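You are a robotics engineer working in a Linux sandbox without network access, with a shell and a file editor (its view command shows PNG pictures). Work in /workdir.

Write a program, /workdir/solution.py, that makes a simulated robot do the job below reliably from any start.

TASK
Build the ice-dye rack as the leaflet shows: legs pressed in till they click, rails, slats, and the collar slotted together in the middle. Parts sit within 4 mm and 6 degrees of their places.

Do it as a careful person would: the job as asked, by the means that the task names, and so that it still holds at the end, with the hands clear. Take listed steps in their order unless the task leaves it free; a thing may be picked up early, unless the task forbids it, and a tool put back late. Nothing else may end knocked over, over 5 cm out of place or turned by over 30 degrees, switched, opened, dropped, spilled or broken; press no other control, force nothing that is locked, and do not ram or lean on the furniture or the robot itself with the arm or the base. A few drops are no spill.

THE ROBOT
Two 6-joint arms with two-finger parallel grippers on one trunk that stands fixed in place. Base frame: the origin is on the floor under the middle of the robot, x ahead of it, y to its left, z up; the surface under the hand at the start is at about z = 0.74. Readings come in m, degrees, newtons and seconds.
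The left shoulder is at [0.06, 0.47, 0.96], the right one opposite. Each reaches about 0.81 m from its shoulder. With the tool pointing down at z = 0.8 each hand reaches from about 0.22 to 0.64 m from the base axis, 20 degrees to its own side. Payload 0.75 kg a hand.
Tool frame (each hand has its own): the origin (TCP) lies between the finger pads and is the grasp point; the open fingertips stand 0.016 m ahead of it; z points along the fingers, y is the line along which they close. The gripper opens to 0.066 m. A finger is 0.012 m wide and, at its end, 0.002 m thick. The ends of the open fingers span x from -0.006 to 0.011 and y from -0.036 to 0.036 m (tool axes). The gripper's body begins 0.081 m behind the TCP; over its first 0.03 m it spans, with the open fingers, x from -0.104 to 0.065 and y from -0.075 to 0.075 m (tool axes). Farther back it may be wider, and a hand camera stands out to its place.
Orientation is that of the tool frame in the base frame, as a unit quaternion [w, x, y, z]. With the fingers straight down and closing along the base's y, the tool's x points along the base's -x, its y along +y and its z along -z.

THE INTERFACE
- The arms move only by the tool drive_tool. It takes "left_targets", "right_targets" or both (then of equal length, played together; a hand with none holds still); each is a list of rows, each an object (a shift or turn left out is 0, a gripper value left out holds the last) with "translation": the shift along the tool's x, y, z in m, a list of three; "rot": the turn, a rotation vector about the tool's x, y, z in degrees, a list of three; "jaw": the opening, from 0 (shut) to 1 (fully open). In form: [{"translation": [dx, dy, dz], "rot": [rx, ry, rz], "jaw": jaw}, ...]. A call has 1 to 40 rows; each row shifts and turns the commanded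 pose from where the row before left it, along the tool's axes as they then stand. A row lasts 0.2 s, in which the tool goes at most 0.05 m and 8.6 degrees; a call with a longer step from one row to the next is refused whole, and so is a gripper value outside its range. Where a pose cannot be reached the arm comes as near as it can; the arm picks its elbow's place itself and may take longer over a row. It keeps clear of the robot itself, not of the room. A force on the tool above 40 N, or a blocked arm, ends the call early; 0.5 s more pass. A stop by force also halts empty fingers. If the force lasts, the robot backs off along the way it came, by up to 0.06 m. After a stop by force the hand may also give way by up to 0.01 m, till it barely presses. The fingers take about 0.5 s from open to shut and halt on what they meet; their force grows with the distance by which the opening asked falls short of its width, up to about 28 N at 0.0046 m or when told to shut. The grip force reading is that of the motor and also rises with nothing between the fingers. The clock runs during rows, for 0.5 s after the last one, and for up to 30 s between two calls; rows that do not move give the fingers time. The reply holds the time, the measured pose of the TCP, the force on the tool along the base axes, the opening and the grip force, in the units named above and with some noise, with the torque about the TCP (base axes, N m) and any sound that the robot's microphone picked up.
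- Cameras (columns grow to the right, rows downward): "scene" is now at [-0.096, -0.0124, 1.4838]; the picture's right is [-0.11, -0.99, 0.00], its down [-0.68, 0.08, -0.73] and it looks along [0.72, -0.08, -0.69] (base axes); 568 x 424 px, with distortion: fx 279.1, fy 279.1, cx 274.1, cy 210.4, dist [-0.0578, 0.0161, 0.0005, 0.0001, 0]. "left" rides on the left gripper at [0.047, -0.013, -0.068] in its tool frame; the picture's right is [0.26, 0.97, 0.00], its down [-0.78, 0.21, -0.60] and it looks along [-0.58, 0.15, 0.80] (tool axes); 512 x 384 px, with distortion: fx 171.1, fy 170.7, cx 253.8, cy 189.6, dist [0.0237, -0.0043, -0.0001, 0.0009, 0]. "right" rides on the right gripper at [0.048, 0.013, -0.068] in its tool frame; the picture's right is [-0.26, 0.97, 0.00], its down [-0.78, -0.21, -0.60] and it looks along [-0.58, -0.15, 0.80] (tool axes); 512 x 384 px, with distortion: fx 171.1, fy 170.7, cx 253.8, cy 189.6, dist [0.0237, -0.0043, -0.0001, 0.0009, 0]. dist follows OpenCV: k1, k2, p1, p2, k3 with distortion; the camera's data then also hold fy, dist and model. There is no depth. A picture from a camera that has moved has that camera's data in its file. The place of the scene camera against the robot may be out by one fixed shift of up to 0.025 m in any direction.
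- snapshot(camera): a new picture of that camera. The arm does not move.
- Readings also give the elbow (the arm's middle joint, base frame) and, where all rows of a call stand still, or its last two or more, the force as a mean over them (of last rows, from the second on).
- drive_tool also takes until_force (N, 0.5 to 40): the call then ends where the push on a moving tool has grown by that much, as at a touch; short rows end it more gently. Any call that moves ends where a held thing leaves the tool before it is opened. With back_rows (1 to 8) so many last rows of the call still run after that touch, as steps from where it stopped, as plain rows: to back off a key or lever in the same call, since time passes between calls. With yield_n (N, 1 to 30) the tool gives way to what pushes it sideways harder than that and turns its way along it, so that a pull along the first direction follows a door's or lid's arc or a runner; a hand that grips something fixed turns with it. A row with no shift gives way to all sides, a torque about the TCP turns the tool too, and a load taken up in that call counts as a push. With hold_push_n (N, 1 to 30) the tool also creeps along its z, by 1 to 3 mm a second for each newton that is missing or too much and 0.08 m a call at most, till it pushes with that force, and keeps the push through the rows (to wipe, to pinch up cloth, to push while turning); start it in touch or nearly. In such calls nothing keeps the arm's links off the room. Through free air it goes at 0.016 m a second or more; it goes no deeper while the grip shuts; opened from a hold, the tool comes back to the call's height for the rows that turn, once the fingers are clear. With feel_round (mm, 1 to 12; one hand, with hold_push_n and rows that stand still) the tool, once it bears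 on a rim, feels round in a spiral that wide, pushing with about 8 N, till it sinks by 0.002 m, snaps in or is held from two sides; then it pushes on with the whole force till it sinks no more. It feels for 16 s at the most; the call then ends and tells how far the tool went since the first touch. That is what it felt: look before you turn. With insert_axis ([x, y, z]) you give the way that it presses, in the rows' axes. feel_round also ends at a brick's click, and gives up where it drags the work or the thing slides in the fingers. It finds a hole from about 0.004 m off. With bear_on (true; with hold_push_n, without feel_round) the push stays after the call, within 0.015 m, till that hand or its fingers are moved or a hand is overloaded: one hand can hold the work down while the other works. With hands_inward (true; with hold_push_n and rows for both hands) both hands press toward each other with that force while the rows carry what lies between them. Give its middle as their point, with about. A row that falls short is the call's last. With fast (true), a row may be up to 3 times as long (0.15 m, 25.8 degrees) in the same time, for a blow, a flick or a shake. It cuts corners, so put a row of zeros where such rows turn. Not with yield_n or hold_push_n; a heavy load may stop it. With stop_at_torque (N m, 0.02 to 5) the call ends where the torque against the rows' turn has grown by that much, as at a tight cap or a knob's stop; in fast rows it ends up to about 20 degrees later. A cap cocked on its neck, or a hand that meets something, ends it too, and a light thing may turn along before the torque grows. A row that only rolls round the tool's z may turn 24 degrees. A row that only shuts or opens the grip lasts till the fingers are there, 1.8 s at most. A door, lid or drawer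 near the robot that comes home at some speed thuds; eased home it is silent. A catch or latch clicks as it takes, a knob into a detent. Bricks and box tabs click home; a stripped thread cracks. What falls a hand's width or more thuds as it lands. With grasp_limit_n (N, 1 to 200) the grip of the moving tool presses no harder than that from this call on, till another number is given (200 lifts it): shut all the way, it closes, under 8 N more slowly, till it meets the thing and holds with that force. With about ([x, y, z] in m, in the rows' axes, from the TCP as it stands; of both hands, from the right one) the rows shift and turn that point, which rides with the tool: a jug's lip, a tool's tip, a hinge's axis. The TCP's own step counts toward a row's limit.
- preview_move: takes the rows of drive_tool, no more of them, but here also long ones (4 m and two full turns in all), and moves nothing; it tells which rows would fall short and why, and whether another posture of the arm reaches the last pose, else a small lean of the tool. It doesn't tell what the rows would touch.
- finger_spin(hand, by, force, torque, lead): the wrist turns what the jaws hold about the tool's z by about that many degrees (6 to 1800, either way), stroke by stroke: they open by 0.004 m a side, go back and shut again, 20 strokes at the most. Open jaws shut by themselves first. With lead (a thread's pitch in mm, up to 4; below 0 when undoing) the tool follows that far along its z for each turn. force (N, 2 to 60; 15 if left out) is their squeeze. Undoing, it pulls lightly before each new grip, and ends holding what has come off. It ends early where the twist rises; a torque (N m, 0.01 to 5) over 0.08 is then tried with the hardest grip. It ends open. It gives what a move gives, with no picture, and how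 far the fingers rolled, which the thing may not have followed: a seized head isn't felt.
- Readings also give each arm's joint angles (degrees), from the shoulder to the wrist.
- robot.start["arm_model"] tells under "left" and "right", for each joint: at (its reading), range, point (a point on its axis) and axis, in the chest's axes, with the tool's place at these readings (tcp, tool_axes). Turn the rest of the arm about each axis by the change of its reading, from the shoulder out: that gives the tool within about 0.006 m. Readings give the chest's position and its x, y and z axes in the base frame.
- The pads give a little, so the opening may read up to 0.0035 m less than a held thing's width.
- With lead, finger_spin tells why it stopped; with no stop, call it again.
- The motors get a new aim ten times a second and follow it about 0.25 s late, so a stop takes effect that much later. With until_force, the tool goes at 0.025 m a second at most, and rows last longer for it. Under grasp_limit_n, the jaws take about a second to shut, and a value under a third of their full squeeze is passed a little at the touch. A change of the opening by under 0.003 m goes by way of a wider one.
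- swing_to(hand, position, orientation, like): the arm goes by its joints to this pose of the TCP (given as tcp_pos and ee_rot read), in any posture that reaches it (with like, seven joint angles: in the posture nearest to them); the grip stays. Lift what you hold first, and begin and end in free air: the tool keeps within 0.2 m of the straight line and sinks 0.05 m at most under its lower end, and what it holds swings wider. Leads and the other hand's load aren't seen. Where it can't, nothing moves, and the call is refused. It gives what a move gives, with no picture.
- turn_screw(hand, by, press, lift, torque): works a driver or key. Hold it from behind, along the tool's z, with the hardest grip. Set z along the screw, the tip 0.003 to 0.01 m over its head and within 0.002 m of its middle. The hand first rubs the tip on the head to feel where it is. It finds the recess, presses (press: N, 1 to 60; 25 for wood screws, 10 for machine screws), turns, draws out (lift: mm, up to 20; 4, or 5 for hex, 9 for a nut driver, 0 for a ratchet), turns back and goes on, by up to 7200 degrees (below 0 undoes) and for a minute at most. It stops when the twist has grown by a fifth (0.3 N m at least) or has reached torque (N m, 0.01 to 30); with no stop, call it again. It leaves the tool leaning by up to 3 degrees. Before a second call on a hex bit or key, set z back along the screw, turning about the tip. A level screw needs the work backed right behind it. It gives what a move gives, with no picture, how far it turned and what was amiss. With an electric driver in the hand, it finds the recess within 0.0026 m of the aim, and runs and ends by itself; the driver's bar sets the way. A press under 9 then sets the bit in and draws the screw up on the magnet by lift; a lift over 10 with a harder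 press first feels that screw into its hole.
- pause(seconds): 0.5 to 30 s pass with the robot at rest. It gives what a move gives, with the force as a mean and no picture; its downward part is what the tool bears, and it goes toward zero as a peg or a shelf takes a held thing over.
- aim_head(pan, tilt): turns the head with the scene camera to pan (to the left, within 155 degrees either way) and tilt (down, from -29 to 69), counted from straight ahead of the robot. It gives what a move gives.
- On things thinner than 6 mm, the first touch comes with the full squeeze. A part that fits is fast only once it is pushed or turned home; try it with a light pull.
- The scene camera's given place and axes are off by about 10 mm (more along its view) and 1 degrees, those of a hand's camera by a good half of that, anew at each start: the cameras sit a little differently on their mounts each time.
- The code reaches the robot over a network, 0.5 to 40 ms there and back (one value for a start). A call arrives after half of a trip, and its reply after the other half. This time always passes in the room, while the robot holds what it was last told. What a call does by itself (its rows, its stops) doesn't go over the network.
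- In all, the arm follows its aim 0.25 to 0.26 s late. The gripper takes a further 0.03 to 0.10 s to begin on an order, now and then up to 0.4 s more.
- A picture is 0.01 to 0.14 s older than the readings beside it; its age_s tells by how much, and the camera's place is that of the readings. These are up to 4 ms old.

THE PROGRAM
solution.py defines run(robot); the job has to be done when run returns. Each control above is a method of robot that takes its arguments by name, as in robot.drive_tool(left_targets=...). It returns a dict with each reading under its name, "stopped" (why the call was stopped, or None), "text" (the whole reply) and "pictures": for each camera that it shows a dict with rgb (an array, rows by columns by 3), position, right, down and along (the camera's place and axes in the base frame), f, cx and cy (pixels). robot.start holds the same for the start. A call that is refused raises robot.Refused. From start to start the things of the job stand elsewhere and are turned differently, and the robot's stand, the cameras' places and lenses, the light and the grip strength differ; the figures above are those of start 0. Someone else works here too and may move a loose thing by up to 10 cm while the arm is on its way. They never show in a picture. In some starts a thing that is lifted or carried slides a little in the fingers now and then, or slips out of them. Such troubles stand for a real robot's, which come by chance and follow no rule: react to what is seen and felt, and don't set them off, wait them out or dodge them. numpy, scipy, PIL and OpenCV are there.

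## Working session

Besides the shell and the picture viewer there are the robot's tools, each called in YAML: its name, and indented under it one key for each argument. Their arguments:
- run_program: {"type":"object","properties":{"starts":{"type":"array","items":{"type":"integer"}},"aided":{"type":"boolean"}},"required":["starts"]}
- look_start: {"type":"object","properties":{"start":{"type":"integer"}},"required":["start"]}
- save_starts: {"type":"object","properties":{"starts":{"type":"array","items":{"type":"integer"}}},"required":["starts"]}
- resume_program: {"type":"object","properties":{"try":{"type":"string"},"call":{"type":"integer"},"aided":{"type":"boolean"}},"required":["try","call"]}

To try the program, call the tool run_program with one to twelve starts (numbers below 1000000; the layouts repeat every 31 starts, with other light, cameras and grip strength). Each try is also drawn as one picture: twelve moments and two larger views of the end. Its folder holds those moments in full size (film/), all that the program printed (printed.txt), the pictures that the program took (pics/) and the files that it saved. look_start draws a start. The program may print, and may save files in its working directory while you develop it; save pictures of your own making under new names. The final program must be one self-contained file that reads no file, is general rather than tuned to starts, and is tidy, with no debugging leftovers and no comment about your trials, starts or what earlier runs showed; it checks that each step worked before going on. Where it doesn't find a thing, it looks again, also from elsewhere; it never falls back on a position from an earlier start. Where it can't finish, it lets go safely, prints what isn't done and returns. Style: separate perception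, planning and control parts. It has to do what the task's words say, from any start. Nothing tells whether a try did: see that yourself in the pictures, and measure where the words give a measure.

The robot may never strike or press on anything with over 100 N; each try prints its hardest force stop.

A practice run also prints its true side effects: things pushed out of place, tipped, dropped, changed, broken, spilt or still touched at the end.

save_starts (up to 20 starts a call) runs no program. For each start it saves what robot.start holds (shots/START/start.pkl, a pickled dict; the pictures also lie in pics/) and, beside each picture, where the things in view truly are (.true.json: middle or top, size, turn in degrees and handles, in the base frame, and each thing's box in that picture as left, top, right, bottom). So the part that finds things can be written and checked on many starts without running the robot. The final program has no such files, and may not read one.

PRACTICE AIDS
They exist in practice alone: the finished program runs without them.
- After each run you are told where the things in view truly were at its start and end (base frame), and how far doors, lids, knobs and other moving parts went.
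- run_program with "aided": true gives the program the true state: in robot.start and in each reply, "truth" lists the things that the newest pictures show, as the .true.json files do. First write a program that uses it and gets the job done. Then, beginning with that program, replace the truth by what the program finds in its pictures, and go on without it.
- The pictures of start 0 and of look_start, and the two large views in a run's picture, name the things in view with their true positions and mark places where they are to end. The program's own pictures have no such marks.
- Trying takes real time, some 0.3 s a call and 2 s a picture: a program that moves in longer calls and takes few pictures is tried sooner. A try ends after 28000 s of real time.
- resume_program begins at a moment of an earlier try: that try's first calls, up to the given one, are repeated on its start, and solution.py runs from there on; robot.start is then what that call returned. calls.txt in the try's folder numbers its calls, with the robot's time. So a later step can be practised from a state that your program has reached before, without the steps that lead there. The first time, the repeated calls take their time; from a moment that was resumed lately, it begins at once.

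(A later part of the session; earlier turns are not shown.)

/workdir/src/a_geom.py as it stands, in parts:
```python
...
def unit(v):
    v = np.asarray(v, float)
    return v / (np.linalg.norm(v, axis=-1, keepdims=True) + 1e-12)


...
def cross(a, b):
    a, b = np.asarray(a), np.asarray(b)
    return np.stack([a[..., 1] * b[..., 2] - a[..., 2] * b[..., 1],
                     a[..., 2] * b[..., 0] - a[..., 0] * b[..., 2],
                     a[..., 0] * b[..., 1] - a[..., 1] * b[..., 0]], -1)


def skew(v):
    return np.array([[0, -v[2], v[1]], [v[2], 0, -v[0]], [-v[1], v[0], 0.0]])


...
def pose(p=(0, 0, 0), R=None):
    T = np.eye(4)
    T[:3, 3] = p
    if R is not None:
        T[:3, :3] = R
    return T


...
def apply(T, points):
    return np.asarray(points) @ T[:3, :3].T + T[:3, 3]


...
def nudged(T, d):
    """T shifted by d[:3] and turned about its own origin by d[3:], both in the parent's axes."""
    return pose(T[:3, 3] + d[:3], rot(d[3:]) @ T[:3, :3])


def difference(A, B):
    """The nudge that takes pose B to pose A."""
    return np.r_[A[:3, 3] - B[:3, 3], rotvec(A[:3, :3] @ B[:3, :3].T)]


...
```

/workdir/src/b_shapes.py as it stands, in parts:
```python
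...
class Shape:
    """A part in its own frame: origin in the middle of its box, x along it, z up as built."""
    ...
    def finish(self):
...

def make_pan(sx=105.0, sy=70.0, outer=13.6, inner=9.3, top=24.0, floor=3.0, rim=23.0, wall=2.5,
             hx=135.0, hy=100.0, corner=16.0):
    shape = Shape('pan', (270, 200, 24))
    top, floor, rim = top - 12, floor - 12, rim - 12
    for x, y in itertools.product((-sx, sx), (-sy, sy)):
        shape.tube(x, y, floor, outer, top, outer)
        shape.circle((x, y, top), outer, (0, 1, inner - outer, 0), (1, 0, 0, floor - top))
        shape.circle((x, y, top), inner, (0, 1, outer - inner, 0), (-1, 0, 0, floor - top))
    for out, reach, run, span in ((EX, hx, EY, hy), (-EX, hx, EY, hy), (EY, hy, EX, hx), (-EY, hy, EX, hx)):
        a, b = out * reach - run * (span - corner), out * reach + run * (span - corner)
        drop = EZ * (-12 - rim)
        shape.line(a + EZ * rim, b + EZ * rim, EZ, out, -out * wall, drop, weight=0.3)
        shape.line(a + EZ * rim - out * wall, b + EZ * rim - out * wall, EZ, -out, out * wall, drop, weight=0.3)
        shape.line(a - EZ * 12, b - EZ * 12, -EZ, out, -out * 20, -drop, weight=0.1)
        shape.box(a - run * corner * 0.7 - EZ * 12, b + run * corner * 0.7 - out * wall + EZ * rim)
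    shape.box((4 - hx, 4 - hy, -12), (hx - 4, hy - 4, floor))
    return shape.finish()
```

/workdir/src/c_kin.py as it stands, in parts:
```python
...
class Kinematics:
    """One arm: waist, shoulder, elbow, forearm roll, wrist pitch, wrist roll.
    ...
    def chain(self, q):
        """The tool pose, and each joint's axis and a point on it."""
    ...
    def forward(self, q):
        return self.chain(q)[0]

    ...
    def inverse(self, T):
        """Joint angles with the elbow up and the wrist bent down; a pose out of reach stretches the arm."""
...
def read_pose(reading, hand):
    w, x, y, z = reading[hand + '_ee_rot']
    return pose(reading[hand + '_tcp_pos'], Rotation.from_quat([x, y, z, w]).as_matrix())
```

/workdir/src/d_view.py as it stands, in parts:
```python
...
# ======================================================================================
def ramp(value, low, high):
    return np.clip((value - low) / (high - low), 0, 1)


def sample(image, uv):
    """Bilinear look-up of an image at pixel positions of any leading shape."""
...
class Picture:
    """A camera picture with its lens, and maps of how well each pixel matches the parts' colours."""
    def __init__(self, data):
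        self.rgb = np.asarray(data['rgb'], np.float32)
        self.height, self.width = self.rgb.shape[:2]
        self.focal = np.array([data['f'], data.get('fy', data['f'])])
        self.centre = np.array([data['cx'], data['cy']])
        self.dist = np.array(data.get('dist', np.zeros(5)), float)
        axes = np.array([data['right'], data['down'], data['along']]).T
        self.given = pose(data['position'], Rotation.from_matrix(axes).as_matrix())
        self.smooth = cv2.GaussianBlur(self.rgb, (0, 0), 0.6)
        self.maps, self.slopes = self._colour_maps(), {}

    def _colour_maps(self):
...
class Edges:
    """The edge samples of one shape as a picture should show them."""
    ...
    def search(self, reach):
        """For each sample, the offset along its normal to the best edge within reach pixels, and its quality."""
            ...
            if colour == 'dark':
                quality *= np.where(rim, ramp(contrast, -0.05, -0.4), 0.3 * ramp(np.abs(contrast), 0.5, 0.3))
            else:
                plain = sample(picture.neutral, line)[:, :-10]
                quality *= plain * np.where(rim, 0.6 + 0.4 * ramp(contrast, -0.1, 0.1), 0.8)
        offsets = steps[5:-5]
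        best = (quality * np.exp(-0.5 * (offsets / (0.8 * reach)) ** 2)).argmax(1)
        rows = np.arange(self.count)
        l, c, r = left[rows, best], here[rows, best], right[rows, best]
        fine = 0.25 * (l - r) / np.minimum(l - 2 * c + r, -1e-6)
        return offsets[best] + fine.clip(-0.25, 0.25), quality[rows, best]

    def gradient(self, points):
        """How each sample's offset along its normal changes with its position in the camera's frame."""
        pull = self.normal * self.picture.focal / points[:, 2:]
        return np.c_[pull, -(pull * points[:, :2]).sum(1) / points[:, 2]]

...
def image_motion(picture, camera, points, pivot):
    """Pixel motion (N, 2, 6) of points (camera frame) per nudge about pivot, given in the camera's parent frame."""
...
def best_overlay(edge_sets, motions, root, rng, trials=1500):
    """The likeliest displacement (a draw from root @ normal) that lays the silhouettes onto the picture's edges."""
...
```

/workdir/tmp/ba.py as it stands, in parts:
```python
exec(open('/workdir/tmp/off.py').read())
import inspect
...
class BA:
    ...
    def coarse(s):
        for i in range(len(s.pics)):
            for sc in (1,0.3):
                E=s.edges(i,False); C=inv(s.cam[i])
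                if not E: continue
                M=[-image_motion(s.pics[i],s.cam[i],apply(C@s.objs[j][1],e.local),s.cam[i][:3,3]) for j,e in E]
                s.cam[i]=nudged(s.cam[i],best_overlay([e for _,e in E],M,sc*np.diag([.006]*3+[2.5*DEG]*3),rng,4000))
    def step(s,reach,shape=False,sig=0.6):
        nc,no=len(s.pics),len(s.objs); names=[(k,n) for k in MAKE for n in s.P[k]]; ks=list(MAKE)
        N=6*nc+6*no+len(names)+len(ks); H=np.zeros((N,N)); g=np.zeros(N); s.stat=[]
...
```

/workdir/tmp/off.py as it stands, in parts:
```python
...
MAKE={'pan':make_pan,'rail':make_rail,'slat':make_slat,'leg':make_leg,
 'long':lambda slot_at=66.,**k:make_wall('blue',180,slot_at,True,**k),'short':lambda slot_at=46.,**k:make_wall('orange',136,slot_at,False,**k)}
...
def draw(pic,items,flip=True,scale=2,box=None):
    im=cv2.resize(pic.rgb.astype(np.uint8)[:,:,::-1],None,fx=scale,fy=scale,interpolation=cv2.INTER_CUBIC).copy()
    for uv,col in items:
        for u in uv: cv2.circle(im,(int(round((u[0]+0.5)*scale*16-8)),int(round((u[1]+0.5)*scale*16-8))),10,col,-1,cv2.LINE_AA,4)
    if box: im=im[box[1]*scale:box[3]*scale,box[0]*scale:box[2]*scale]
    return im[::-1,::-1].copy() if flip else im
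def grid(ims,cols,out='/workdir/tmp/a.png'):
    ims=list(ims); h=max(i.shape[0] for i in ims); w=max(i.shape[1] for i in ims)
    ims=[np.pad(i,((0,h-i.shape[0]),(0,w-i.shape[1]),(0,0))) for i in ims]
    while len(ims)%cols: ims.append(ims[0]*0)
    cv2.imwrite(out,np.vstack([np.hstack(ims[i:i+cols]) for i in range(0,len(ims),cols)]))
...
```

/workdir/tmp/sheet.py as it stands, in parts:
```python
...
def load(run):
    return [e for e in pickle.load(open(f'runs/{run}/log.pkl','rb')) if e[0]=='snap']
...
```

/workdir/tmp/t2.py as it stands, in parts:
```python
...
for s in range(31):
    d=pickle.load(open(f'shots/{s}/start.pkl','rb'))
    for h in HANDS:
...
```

```bash
cd /workdir
python3 - <<'E'
s=open('/workdir/src/b_shapes.py').read()
s=s.replace('sx=105.0, sy=70.0, outer=13.6, inner=9.3, top=24.0, floor=3.0, rim=23.0, wall=2.5','sx=105.0, sy=68.0, outer=13.5, inner=9.25, top=22.4, floor=3.0, rim=24.0, wall=2.4').replace('hx=135.0, hy=100.0','hx=134.7, hy=99.7')
open('/workdir/src/b_shapes.py','w').write(s)
s=open('/workdir/src/d_view.py').read()
s=s.replace("""        self.smooth = cv2.GaussianBlur(self.rgb, (0, 0), 0.6)
""","""        self.smooth = cv2.GaussianBlur(self.rgb, (0, 0), 0.6)
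        self.light = cv2.GaussianBlur((self.rgb / 255) ** GAMMA, (0, 0), 0.6)
""")
s=s.replace("""        l, c, r = left[rows, best], here[rows, best], right[rows, best]
        fine = 0.25 * (l - r) / np.minimum(l - 2 * c + r, -1e-6)
        return offsets[best] + fine.clip(-0.25, 0.25), quality[rows, best]
""","""        return self.pinpoint(offsets[best]), quality[rows, best]

    def pinpoint(self, offsets):
        \"\"\"Refines edge offsets in linear light, where blur doesn't favour the brighter side.\"\"\"
        steps = np.arange(-5, 6) * 0.5
        line = self.uv[:, None] + self.normal[:, None] * (offsets[:, None] + steps)[..., None]
        side = self.normal[:, None, ::-1] * (0.8, -0.8)
        profile = sample(self.picture.light, line - side) + sample(self.picture.light, line + side)
        change = profile[:, 2:] - profile[:, :-2]
        rise = (change * unit(change[:, 3:6].sum(1))[:, None]).sum(2)
        peak = rise[:, 2:-2].argmax(1) + 2
        rows = np.arange(self.count)
        l, c, r = rise[rows, peak - 2], rise[rows, peak], rise[rows, peak + 2]
        return offsets + steps[peak + 1] + (0.5 * (l - r) / np.minimum(l - 2 * c + r, -1e-6)).clip(-0.5, 0.5)
""")
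s=s.replace("def ramp(value","GAMMA = 2.2\n\n\ndef ramp(value")
open('/workdir/src/d_view.py','w').write(s)
E
cat > tmp/ba2.py <<'E'
exec(open('/workdir/tmp/ba.py').read().split("if __name__")[0])
run=sys.argv[1]
b=BA(run); b.coarse()
for reach,shape,sig in[(6,False,3),(5,False,2),(4,False,1.5),(3,False,1),(2,True,.7),(2,True,.7),(2,True,.7)]: b.step(reach,shape,sig)
print(run,' '.join(f'{n}:{m}' for n,m in b.stat if m>0.3 or n<300)); print({k:round(float(v),2) for k,v in b.bias.items()})
for k in MAKE: print(k,' '.join(f'{n}={b.P[k][n]:.2f}' for n in b.P[k]))
pickle.dump((b.cam,b.objs,b.P,b.stat,b.sd[:6*len(b.cam)].reshape(-1,6)),open(f'tmp/ba_{run}.pkl','wb'))
E
export OMP_NUM_THREADS=1 OPENBLAS_NUM_THREADS=1; (python3 tmp/ba2.py 006_start3; python3 tmp/ba2.py 006_start4) > tmp/o1 & (python3 tmp/ba2.py 006_start9; python3 tmp/ba2.py 005_start13) >tmp/o2; wait; cat tmp/o1 tmp/o2
```

```text
Shell command timed out.
Tool interaction exceeded 880.0 seconds.
```

```bash

```

```text
(no output)
```

```bash
pkill -f ba2.py; cd /workdir
python3 - <<'E'
s=open('/workdir/tmp/ba.py').read()
s=s.replace("rng,4000))\n","rng,4000))\n            s.pics[i].slopes={}\n")
open('/workdir/tmp/ba.py','w').write(s)
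s=open('/workdir/tmp/off.py').read()
s="import os; os.environ['OMP_NUM_THREADS']=os.environ['OPENBLAS_NUM_THREADS']='1'\nimport resource; resource.setrlimit(resource.RLIMIT_DATA,(1400<<20,1400<<20))\n"+s
open('/workdir/tmp/off.py','w').write(s)
E
(timeout 200 python3 tmp/ba2.py 006_start3; timeout 200 python3 tmp/ba2.py 006_start4) > tmp/o1 2>&1 & (timeout 200 python3 tmp/ba2.py 006_start9; timeout 200 python3 tmp/ba2.py 005_start13) >tmp/o2 2>&1; wait; cat tmp/o1 tmp/o2
```

```text
006_start3 1574:0.73 1295:0.76 1031:0.87 1033:0.7 1070:0.91
{'pan': 0.07, 'rail': 0.0, 'slat': -0.38, 'leg': -0.03, 'long': -0.1, 'short': -0.11}
pan sx=105.06 sy=68.01 outer=13.38 inner=9.25 top=22.36 floor=2.95 rim=23.95 wall=2.46 hx=134.66 hy=99.81 corner=15.62
rail hole=104.96 bore=4.70 base=14.05 pitch=36.01 notch=12.88 last=13.66 chamfer=2.14
slat 
leg body=52.62 peg=3.85 taper=1.70 tip=2.95 radius=8.95 foot=7.22 bevel=2.12
long slot_at=66.03 slot=11.24 depth=20.21 chamfer=2.13
short slot_at=45.94 slot=11.54 depth=20.69 chamfer=2.16
006_start4 
{'pan': 0.11, 'rail': -0.0, 'slat': -0.4, 'leg': -0.04, 'long': -0.1, 'short': -0.2}
pan sx=105.06 sy=68.11 outer=13.32 inner=9.29 top=22.57 floor=2.89 rim=24.14 wall=2.44 hx=134.69 hy=99.94 corner=16.11
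rail hole=104.93 bore=4.70 base=14.01 pitch=35.95 notch=12.91 last=13.66 chamfer=2.10
slat 
leg body=52.67 peg=3.90 taper=1.87 tip=2.98 radius=8.95 foot=7.00 bevel=2.10
long slot_at=66.01 slot=11.29 depth=20.25 chamfer=2.04
short slot_at=45.94 slot=11.41 depth=20.50 chamfer=2.04
006_start9 1527:0.53 1604:0.5 1852:0.58
{'pan': 0.05, 'rail': -0.01, 'slat': -0.39, 'leg': -0.07, 'long': -0.08, 'short': -0.12}
pan sx=105.03 sy=68.06 outer=13.37 inner=9.30 top=22.33 floor=3.05 rim=23.92 wall=2.36 hx=134.72 hy=99.85 corner=15.16
rail hole=105.13 bore=4.71 base=14.12 pitch=36.02 notch=12.63 last=13.92 chamfer=2.25
slat 
leg body=52.63 peg=3.87 taper=1.56 tip=3.00 radius=9.01 foot=7.18 bevel=2.03
long slot_at=66.03 slot=11.33 depth=20.38 chamfer=2.13
short slot_at=46.07 slot=11.42 depth=20.34 chamfer=1.80
005_start13 738:0.33 741:0.34
{'pan': 0.05, 'rail': -0.05, 'slat': -0.29, 'leg': -0.08, 'long': -0.07, 'short': -0.07}
pan sx=104.88 sy=67.96 outer=13.40 inner=9.33 top=22.51 floor=2.99 rim=24.12 wall=2.22 hx=134.46 hy=99.60 corner=15.75
rail hole=105.00 bore=4.64 base=14.00 pitch=36.02 notch=12.88 last=13.67 chamfer=2.22
slat 
leg body=52.73 peg=3.88 taper=1.79 tip=3.17 radius=8.96 foot=6.96 bevel=2.19
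long slot_at=66.04 slot=11.27 depth=20.37 chamfer=2.24
short slot_at=46.01 slot=11.45 depth=20.20 chamfer=2.33
```

```bash
cd /workdir; cat > tmp/em.py <<'E'
exec(open('/workdir/tmp/off.py').read())
def grav(K,q):
    T,ax,pt=K.chain(q); w=pt[3]
    ms=[(0.8,(pt[1]+pt[2])/2,1),(0.7,(pt[2]+w)/2,2),(0.9,w+0.09*T[:3,2]-0.01*T[:3,0],5)]
    return np.array([sum(ax[j]@np.cross(c-pt[j],[0,0,-9.8*m]) for m,c,l in ms if l>=j) for j in range(6)])
for run in ('006_start3','006_start4','006_start9'):
    L=pickle.load(open(f'runs/{run}/log.pkl','rb')); st=L[0][1]
    S=[e for e in L if e[0]=='snap']; cam,objs,P,stat,sd=pickle.load(open(f'tmp/ba_{run}.pkl','rb'))
    for h in HANDS:
        K=Kinematics(st,h); D=[]
        for e,c,s_,sdv in zip(S,cam,stat,sd):
            if e[1]!=h or s_[1]>0.3: continue
            p=e[3]; G=pose(p['position'],Rotation.from_matrix(np.array([p['right'],p['down'],p['along']]).T).as_matrix())
            T=read_pose(e[4],h); q=K.inverse(T); qc=K.inverse(pose(*e[6][h]))
            D.append((q,qc,G,c,inv(T)@G,e[2]))
        E0=np.array([difference(d[4],D[0][4]) for d in D]); print(run,h,len(D),'E sd',E0.std(0)[:3]*1e3,E0.std(0)[3:]/DEG)
        y=np.array([difference(d[3],d[2]) for d in D])
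        def design(d,use):
            q,qc,G=d[:3]; T,ax,pt=K.chain(q); J=np.vstack([cross(ax,G[:3,3]-pt).T,ax.T]); R=T[:3,:3]
            cols=[J,np.block([[R,0*R],[0*R,R]])]
            if 'g' in use: cols.append(J*grav(K,q))
            if 'b' in use: cols.append(J*np.tanh((qc-q)/(0.2*DEG)))
            if 's' in use: cols.append(J*np.tanh(grav(K,q)/0.05))
            if 'l' in use: cols.append(J*(q-[0,0.4,1.6,0,1,0]))
            if 'x' in use: cols.append(np.vstack([np.c_[np.eye(3),-skew(G[:3,3]-K.shoulder)],np.c_[0*R,np.eye(3)]]))
            return np.hstack(cols)
        W=np.array([1/.001]*3+[1/(0.2*DEG)]*3)
        for use in ('','g','b','l','x','gb','gbl','gblxs'):
            A=np.array([design(d,use) for d in D]); n=A.shape[2]
            Aw=(A*W[:,None]).reshape(-1,n); x=np.linalg.solve(Aw.T@Aw+np.eye(n)/0.03**2,Aw.T@(y*W).ravel()); r=y-A@x
            print('   %-6s'%use,r.std(0)[:3]*1e3,r.std(0)[3:]/DEG, (x[:6]/DEG,x[6:9]*1e3,x[9:12]/DEG) if use=='g' else '',x[12:]/DEG if use in('g','b','l') else '') if use in('','g','b','l','gblxs') else 0
E
timeout 100 python3 tmp/em.py | sed 's/array//g; s/  */ /g'
```

```text
006_start3 left 24 E sd [0.9 0.47 0.35] [0.05 0.04 0.04]
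 [0.97 1.4 0.53] [0.07 0.15 0.11] 
 g [0.83 1.29 0.35] [0.12 0.13 0.07] (([-2.14, -0.72, 0.51, 4. , -1.49, 0.58]), ([ 1.6 , -2.41, -7.28]), ([-0.46, 0.24, 1.17])) [ 0. 0.05 0.01 0.93 -0.84 0.04]
 b [0.97 1.37 0.49] [0.06 0.15 0.1 ] [-0.06 0.02 0.06 0.1 0.03 -0.08]
 l [0.96 1. 0.39] [0.11 0.11 0.11] [ 0.43 0.3 -0.01 -0.54 0.36 0.08]
 gblxs [0.39 0.33 0.25] [0.05 0.07 0.03] 
006_start3 right 29 E sd [0.23 0.39 0.17] [0.05 0.05 0.04]
 [0.35 0.47 0.42] [0.04 0.06 0.03] 
 g [0.31 0.45 0.28] [0.05 0.05 0.03] (([-0.29, 0.73, -0.67, 0.5 , 0.79, -0.34]), ([-3.52, 2.24, -6.41]), ([-0.39, 0.46, -0.26])) [ 0. -0.04 0.05 -0.29 0.04 -0.01]
 b [0.35 0.44 0.38] [0.03 0.06 0.03] [-0.02 -0.02 -0.02 -0.04 0.01 -0.01]
 l [0.33 0.38 0.28] [0.06 0.05 0.03] [-0.09 -0.14 0.07 0.21 0.09 0.01]
 gblxs [0.27 0.19 0.2 ] [0.04 0.05 0.02] 
006_start4 left 29 E sd [0.24 0.74 0.19] [0.04 0.06 0.06]
 [0.45 0.94 0.56] [0.24 0.13 0.03] 
 g [0.41 0.97 0.51] [0.23 0.13 0.04] (([ 0.02, -0.18, -0.35, -0.25, -1.08, 1.59]), ([-3.89, 5.18, -2.1 ]), ([-0.38, 0.4 , 1.75])) [ 0. -0.02 0.29 -0.07 -0.12 0.04]
 b [0.51 0.93 0.49] [0.22 0.12 0.04] [ 0.01 0.06 0.05 -0.1 0.05 -0.06]
 l [0.36 0.87 0.53] [0.23 0.13 0.05] [ 0.23 -0.1 -0.11 0.06 -0.01 0.04]
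 gblxs [0.41 0.81 0.37] [0.18 0.1 0.04] 
006_start4 right 29 E sd [0.36 0.27 0.18] [0.04 0.06 0.04]
 [0.4 0.38 0.37] [0.08 0.09 0.03] 
 g [0.39 0.38 0.38] [0.08 0.08 0.03] (([ 1.24, 0.03, 0.04, -3.05, -0.1 , -0.72]), ([-7.52, 1.18, 5.23]), ([-0.35, -0.2 , -0.68])) [ 0. 0.02 -0.06 0.06 -0.1 -0.04]
 b [0.35 0.38 0.33] [0.08 0.09 0.03] [-0.04 -0.03 -0.02 -0.01 -0. -0.02]
 l [0.39 0.39 0.37] [0.09 0.07 0.03] [ 0.01 0.18 0.15 -0.02 0.27 0.01]
 gblxs [0.26 0.32 0.32] [0.07 0.07 0.03] 
006_start9 left 29 E sd [0.69 0.37 0.24] [0.05 0.1 0.04]
 [0.69 1.2 0.66] [0.12 0.15 0.1 ] 
 g [0.65 1.11 0.42] [0.17 0.11 0.08] (([-2.15, -1.04, 1.25, 3.93, -2.08, 0.57]), ([-1.74, 0.8 , 0.08]), ([ 0.37, -0.55, 0.82])) [ 0. 0.05 -0.08 0.67 -0.41 0.05]
 b [0.68 1.18 0.63] [0.13 0.14 0.1 ] [-0.03 0.03 -0.01 -0.14 0.04 -0.07]
 l [0.7 1.05 0.46] [0.18 0.11 0.09] [ 0.19 0.35 0.07 -0.4 0.22 0.01]
 gblxs [0.42 0.37 0.3 ] [0.08 0.08 0.06] 
006_start9 right 26 E sd [0.21 0.21 0.18] [0.09 0.07 0.05]
 [0.46 1.32 0.76] [0.1 0.13 0.12] 
 g [0.47 1.37 0.41] [0.13 0.08 0.06] (([ 1.3 , -0.53, 0.25, -2.19, -1.58, 0.44]), ([-6.55, 5.74, 3.58]), ([ 0.13, -0.19, 0.32])) [0. 0.05 0.05 0.56 0.5 0.01]
 b [0.51 1.2 0.73] [0.12 0.12 0.11] [ 0.02 -0. -0.01 0.13 -0.04 -0.07]
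 l [0.68 1.07 0.4 ] [0.12 0.07 0.09] [ 0.45 0.19 -0.2 -0.39 -0.44 0.06]
 gblxs [0.18 0.29 0.19] [0.04 0.04 0.04] 
```

```bash
cd /workdir; cat > tmp/em2.py <<'E'
exec(open('/workdir/tmp/em.py').read().split('for run in')[0])
from scipy.optimize import least_squares
for run in ('006_start3','006_start4','006_start9'):
    L=pickle.load(open(f'runs/{run}/log.pkl','rb')); st=L[0][1]
    S=[e for e in L if e[0]=='snap']; cam,objs,P,stat,sd=pickle.load(open(f'tmp/ba_{run}.pkl','rb'))
    for h in HANDS:
        K=Kinematics(st,h); D=[]
        for e,c,s_,sdv in zip(S,cam,stat,sd):
            if e[1]!=h or s_[1]>0.3: continue
            p=e[3]; G=pose(p['position'],Rotation.from_matrix(np.array([p['right'],p['down'],p['along']]).T).as_matrix())
            T=read_pose(e[4],h); D.append((K.inverse(T),T,G,c))
        E0=inv(D[0][1])@D[0][2]
        W=np.array([1/.001]*3+[1/(0.2*DEG)]*3); print(run,h)
        for src,use in (('tcp',''),('tcp','g'),('tcp','gL'),('tcp','gLx'),('cam','g'),('cam','gL'),('cam','gLx')):
            Q=[d[0] if src=='tcp' else K.inverse(d[2]@inv(E0)) for d in D]; Gr=[grav(K,q) for q in Q]
            def f(x):
                K2=copy.copy(K)
                if 'L' in use: K2.upper+=x[18]; K2.fore+=x[19]; K2.hand+=x[20]
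                B=nudged(pose(K.shoulder),x[21:27])@pose(-K.shoulder) if 'x' in use else np.eye(4)
                r=[difference(d[3],B@K2.forward(q+x[:6]+('g' in use)*x[12:18]*g)@nudged(E0,x[6:12]))*W for d,q,g in zip(D,Q,Gr)]
                return np.r_[np.ravel(r),x/np.r_[[.03]*6,[.006]*3,[.01]*3,[.02]*6,[.003]*3,[.003]*3,[.01]*3]*0.3]
            o=least_squares(f,np.zeros(27),x_scale=0.01); x=o.x; r=(o.fun[:6*len(D)].reshape(-1,6)/W)
            print('  ',src,use,r.std(0)[:3]*1e3,r.std(0)[3:]/DEG,*((x[:6]/DEG,x[6:9]*1e3,x[9:12]/DEG,x[12:18]/DEG,x[18:21]*1e3) if (src,use)==('tcp','gL') else (x[21:24]*1e3,x[24:]/DEG) if (src,use)==('tcp','gLx') else ()))
E
timeout 400 python3 tmp/em2.py | sed 's/  */ /g'
```

```text
006_start3 left
 tcp [0.78 1.25 0.56] [0.08 0.14 0.13]
 tcp g [0.69 1.16 0.38] [0.12 0.11 0.09]
 tcp gL [0.73 0.98 0.29] [0.1 0.11 0.07] [-1.96 -0.35 1.62 4.07 -1.35 1.66] [ 2.11 -4.19 -7.6 ] [-0.43 0.31 0.21] [-0. 0.07 -0.52 0.63 -0.34 0.28] [-2.29 -1.39 -1.9 ]
 tcp gLx [0.42 0.28 0.29] [0.06 0.08 0.06] [-6.22 -2.01 -3.17] [ 0.16 0.36 -0.15]
 cam g [0.91 1.26 0.35] [0.11 0.12 0.07]
 cam gL [0.94 1.07 0.28] [0.09 0.12 0.05]
 cam gLx [0.4 0.29 0.26] [0.05 0.07 0.04]
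006_start3 right
 tcp [0.38 0.45 0.39] [0.08 0.09 0.05]
 tcp g [0.32 0.45 0.25] [0.08 0.08 0.05]
 tcp gL [0.32 0.43 0.24] [0.08 0.08 0.05] [-0.33 0.59 -0.77 0.48 0.72 -0.52] [-3.39 2.91 -5.22] [-0.42 0.49 -0.09] [-0. -0.04 0.15 -0.23 -0.07 -0.1 ] [ 0.07 0.5 -1.3 ]
 tcp gLx [0.28 0.24 0.21] [0.07 0.07 0.05] [ 2.42 -1.25 0.32] [ 0.1 -0.17 -0.01]
 cam g [0.31 0.45 0.28] [0.05 0.05 0.03]
 cam gL [0.31 0.41 0.24] [0.05 0.05 0.03]
 cam gLx [0.28 0.19 0.2 ] [0.04 0.05 0.03]
006_start4 left
 tcp [0.6 1.06 0.49] [0.25 0.12 0.07]
 tcp g [0.53 1.1 0.44] [0.24 0.12 0.07]
 tcp gL [0.48 1.11 0.43] [0.24 0.12 0.07] [ 0.05 -0.11 -0.3 -0.22 -1.15 2.97] [-4.38 3.62 -2.02] [-0.37 0.44 0.31] [-0. -0.03 0.29 -0.1 -0.08 0.3 ] [-0.2 -0.6 -0.51]
 tcp gLx [0.4 0.86 0.4 ] [0.22 0.1 0.07] [-3.67 2.01 3.95] [-0.29 -0.63 0.01]
 cam g [0.41 0.96 0.47] [0.23 0.13 0.04]
 cam gL [0.41 0.96 0.46] [0.23 0.13 0.04]
 cam gLx [0.38 0.81 0.41] [0.2 0.11 0.03]
006_start4 right
 tcp [0.42 0.37 0.4 ] [0.08 0.09 0.05]
 tcp g [0.42 0.38 0.4 ] [0.08 0.08 0.05]
 tcp gL [0.37 0.39 0.4 ] [0.08 0.08 0.05] [ 1.22 -0.09 -0.28 -3.01 -0.15 -1.25] [-7.2 1.62 4.45] [-0.36 -0.22 -0.17] [-0. 0.01 0.08 0.02 -0.24 -0.2 ] [0.21 0.77 1.11]
 tcp gLx [0.29 0.31 0.35] [0.08 0.07 0.04] [-1.05 1.7 -1.52] [-0.02 -0.14 0.1 ]
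 cam g [0.39 0.36 0.34] [0.08 0.09 0.04]
 cam gL [0.35 0.36 0.33] [0.08 0.08 0.04]
 cam gLx [0.27 0.28 0.3 ] [0.07 0.07 0.03]
006_start9 left
 tcp [0.58 1.08 0.64] [0.12 0.17 0.1 ]
 tcp g [0.57 1.01 0.38] [0.17 0.13 0.08]
 tcp gL [0.65 0.95 0.31] [0.15 0.14 0.07] [-2.07 -0.79 1.5 4.11 -1.97 1.18] [-1.04 -0.74 -0.17] [ 0.39 -0.51 0.14] [-0. 0.07 -0.29 0.57 -0.07 0.06] [-1.12 -1.67 -0.04]
 tcp gLx [0.41 0.27 0.27] [0.09 0.1 0.06] [-8.17 -1.75 0.14] [ 0.21 0.26 -0.13]
 cam g [0.63 1.05 0.42] [0.18 0.12 0.07]
 cam gL [0.72 0.98 0.34] [0.16 0.13 0.06]
 cam gLx [0.42 0.31 0.3 ] [0.08 0.09 0.05]
006_start9 right
 tcp [0.53 1.25 0.93] [0.1 0.12 0.14]
 tcp g [0.5 1.29 0.58] [0.13 0.09 0.08]
 tcp gL [0.57 1.1 0.47] [0.11 0.09 0.08] [ 1.3 -0.3 0.64 -2.18 -1.53 0.73] [-6.64 5.56 1.98] [ 0.25 -0.16 0.03] [ 0. 0.06 -0.19 0.38 0.54 -0.01] [-2.02 -1.42 0.5 ]
 tcp gLx [0.21 0.26 0.27] [0.05 0.05 0.06] [-6.17 0.71 -0.42] [-0.16 0.06 0.08]
 cam g [0.52 1.31 0.49] [0.13 0.08 0.06]
 cam gL [0.61 1.13 0.41] [0.11 0.09 0.06]
 cam gLx [0.15 0.25 0.24] [0.04 0.04 0.04]
```

```bash
cd /workdir
cat > tmp/fing.py <<'E'
exec(open('/workdir/tmp/off.py').read())
rng=np.random.default_rng(0)
# lines of the +y finger (inner face at y=0 when gap=0): (x,y) at z=16 and at z=-30
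P=dict(fx0=-6.,fy0=0.,fx1=-13.,fy1=2., nx0=6.,ny0=0.,nx1=17.,ny1=2., ox0=6.,oy0=2.,ox1=17.,oy1=15.,gx0=-6.,gy0=2.,gx1=-13.,gy1=15.,tip=16.)
def verts(P):
    return np.array([[(P[k+'x0'],P[k+'y0'],P['tip']) for k in 'fnog'],[(P[k+'x1'],P[k+'y1'],-30) for k in 'fnog']])
def make(P,side):
    sh=Shape('dark',(40,40,60)); V=verts(P)*[1,side,1]; c=V.mean((0,1))
    def nrm(a,b,d):
        n=unit(cross(b-a,d-a)); return n*np.sign(n@(a-c))
    N=[nrm((V[0,i]+V[0,(i+1)%4])/2,V[1,i],V[1,(i+1)%4]) for i in range(4)]
    for i in range(4):
        sh.line(V[0,i],V[1,i],N[i-1],N[i],EZ*0,EZ*0); sh.line(V[0,i],V[0,(i+1)%4],EZ,N[i],EZ*0,EZ*0)
    sh.hulls.append(V.reshape(-1,3)*MM); return sh.finish()
data=[]; keys=[]
def add(key,p,rd,h):
    if key not in keys: keys.append(key)
    pic=Picture(p); pic.maps={}; pic.neutral=None
    data.append([keys.index(key),pic,rd[h+'_finger_gap'],inv(read_pose(rd,h))@pic.given])
for run in ('006_start3','006_start4','006_start9','005_start13'):
    for e in pickle.load(open(f'runs/{run}/log.pkl','rb')):
        if e[0]=='snap' and e[2] in('jaw','open') and e[4][e[1]+'_finger_gap']>0.003: add((run,e[1]),e[3],e[4],e[1])
for s in range(31):
    if s in(3,4,9,13): continue
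    d=pickle.load(open(f'shots/{s}/start.pkl','rb'))
    for h in HANDS: add((s,h),d['pictures'][h],d,h)
mean={h:None for h in HANDS}
for h in HANDS:
    Es=[d[3] for d in data if keys[d[0]][1]==h]; mean[h]=nudged(Es[0],np.mean([difference(E,Es[0]) for E in Es],0))
E=[mean[k[1]].copy() for k in keys]
def edges(d,SH):
    C=inv(E[d[0]]); al=[(SH[s],C@pose((0,s*d[2]/2,0))) for s in(1,-1)]
    return [(s,Edges(d[1],*al[i],blockers=[al[1-i]])) for i,s in enumerate((1,-1))]
def coarse(SH,sc):
    for k in range(len(keys)):
        d=[d for d in data if d[0]==k][0]; es=edges(d,SH); C=inv(E[k])
        M=[-image_motion(d[1],E[k],apply(C,e.local+(0,s*d[2]/2,0)),E[k][:3,3]) for s,e in es]
        E[k]=nudged(E[k],best_overlay([e for _,e in es],M,sc*np.diag([.005]*3+[0.5*DEG]*3),rng,3000)); d[1].slopes={}
from scipy.spatial import cKDTree
names=list(P); P0=dict(P)
def step(reach,sig):
    SH={s:make(P,s) for s in(1,-1)}; DS={s:{n:make({**P,n:P[n]+1e-4},s) for n in names} for s in(1,-1)}
    N=6*len(keys)+len(names); H=np.zeros((N,N)); g=np.zeros(N); st=[]
    for d in data:
        k=d[0]; rs=[]
        for s,e in edges(d,SH):
            if not e.count: continue
            X=e.local+(0,s*d[2]/2,0); a=e.gradient(apply(inv(E[k]),X))@E[k][:3,:3].T; r,q=e.search(reach)
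            ii=cKDTree(SH[s].point).query(e.local)[1]
            J=np.hstack([-a,-cross(X-E[k][:3,3],a)]+[(((DS[s][n].point-SH[s].point)[ii]/1e-4)*a).sum(1)[:,None] for n in names])
            idx=list(range(6*k,6*k+6))+list(range(N-len(names),N)); w=e.weight*q/(1+(r/sig)**2)**2*e.rim
            H[np.ix_(idx,idx)]+=J.T@(J*w[:,None]); g[idx]+=J.T@(w*r); rs.append(np.abs(r))
        st.append(np.median(np.concatenate(rs)))
    for k in range(len(keys)):
        w=1/np.array([.005]*3+[.5*DEG]*3)**2; H[6*k:6*k+6,6*k:6*k+6]+=np.diag(w); g[6*k:6*k+6]+=w*difference(mean[keys[k][1]],E[k])
    for m,n in enumerate(names):
        w=1/(0.05 if n=='tip' else 0.5 if n[0]=='g' else 4.)**2; i=N-len(names)+m; H[i,i]+=w; g[i]+=w*(P0[n]-P[n])
    x=np.linalg.solve(H,g)
    for k in range(len(keys)): E[k]=nudged(E[k],x[6*k:6*k+6])
    for m,n in enumerate(names): P[n]+=x[N-len(names)+m]
    print(reach,np.percentile(st,[10,50,90,100]))
    return SH
SH={s:make(P,s) for s in(1,-1)}
for rep in range(2):
    coarse(SH,1/(1+rep))
    for reach,sig in((12,6),(10,4),(8,3),(5,2),(4,1.5)): SH=step(reach,sig)
for reach,sig in((3,1),(2,.7),(2,.7)): SH=step(reach,sig)
print({k:round(float(v),2) for k,v in P.items()})
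for h in HANDS:
    D=np.array([difference(E[k],mean[h]) for k in range(len(keys)) if keys[k][1]==h])*([1e3]*3+[1/DEG]*3); print(h,D.mean(0),D.std(0),np.abs(D).max(0))
for k in range(6): print(keys[k],difference(E[k],mean[keys[k][1]])*([1e3]*3+[1/DEG]*3))
pickle.dump((P,keys,E,mean),open('tmp/fing.pkl','wb'))
ims=[]
for i in(0,2,3,7,9,40):
    d=data[i]; im=draw(d[1],[(e.uv,(0,0,255)) for s,e in edges(d,SH)],box=(100,110,420,330)); ims.append((255*(im/255.)**0.6).astype(np.uint8))
grid(ims,3)
E
timeout 500 python3 tmp/fing.py
```

```text
12 [0.52 0.88 2.61 5.95]
10 [0.08 0.16 0.47 3.23]
8 [0.05 0.07 0.14 0.57]
5 [0.05 0.07 0.13 0.32]
4 [0.05 0.06 0.12 0.19]
12 [0.35 0.48 0.64 0.85]
10 [0.05 0.08 0.14 0.24]
8 [0.05 0.07 0.11 0.16]
5 [0.05 0.07 0.1  0.17]
4 [0.04 0.06 0.1  0.16]
3 [0.04 0.06 0.1  0.15]
2 [0.04 0.06 0.09 0.16]
2 [0.04 0.06 0.09 0.16]
{'fx0': -0.39, 'fy0': -0.13, 'fx1': -17.2, 'fy1': 4.55, 'nx0': 9.81, 'ny0': -0.05, 'nx1': 18.06, 'ny1': 4.92, 'ox0': 9.45, 'oy0': 2.07, 'ox1': 18.59, 'oy1': 22.08, 'gx0': -6.0, 'gy0': 2.0, 'gx1': -13.0, 'gy1': 15.0, 'tip': 15.99}
left [-0.88  0.24  2.   -0.12 -0.05 -0.06] [4.55 4.08 5.83 0.33 0.39 0.3 ] [ 9.28  9.82 15.33  0.89  0.96  0.69]
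right [0.28 1.56 1.31 0.05 0.07 0.01] [4.59 3.01 4.   0.28 0.34 0.33] [9.14 9.1  8.91 0.59 0.89 0.91]
('006_start3', 'left') [ 2.96 -2.74 -7.62 -0.51  0.26  0.11]
('006_start3', 'right') [-2.41  2.7  -4.73 -0.33  0.47 -0.21]
('006_start4', 'left') [-2.43  3.86 -2.   -0.44  0.4   0.12]
('006_start4', 'right') [-6.48  1.    5.32 -0.3  -0.24  0.45]
('006_start9', 'left') [-0.51 -0.21 -0.59  0.13 -0.55 -0.29]
('006_start9', 'right') [-6.09  4.04  4.43  0.1  -0.15  0.07]
```

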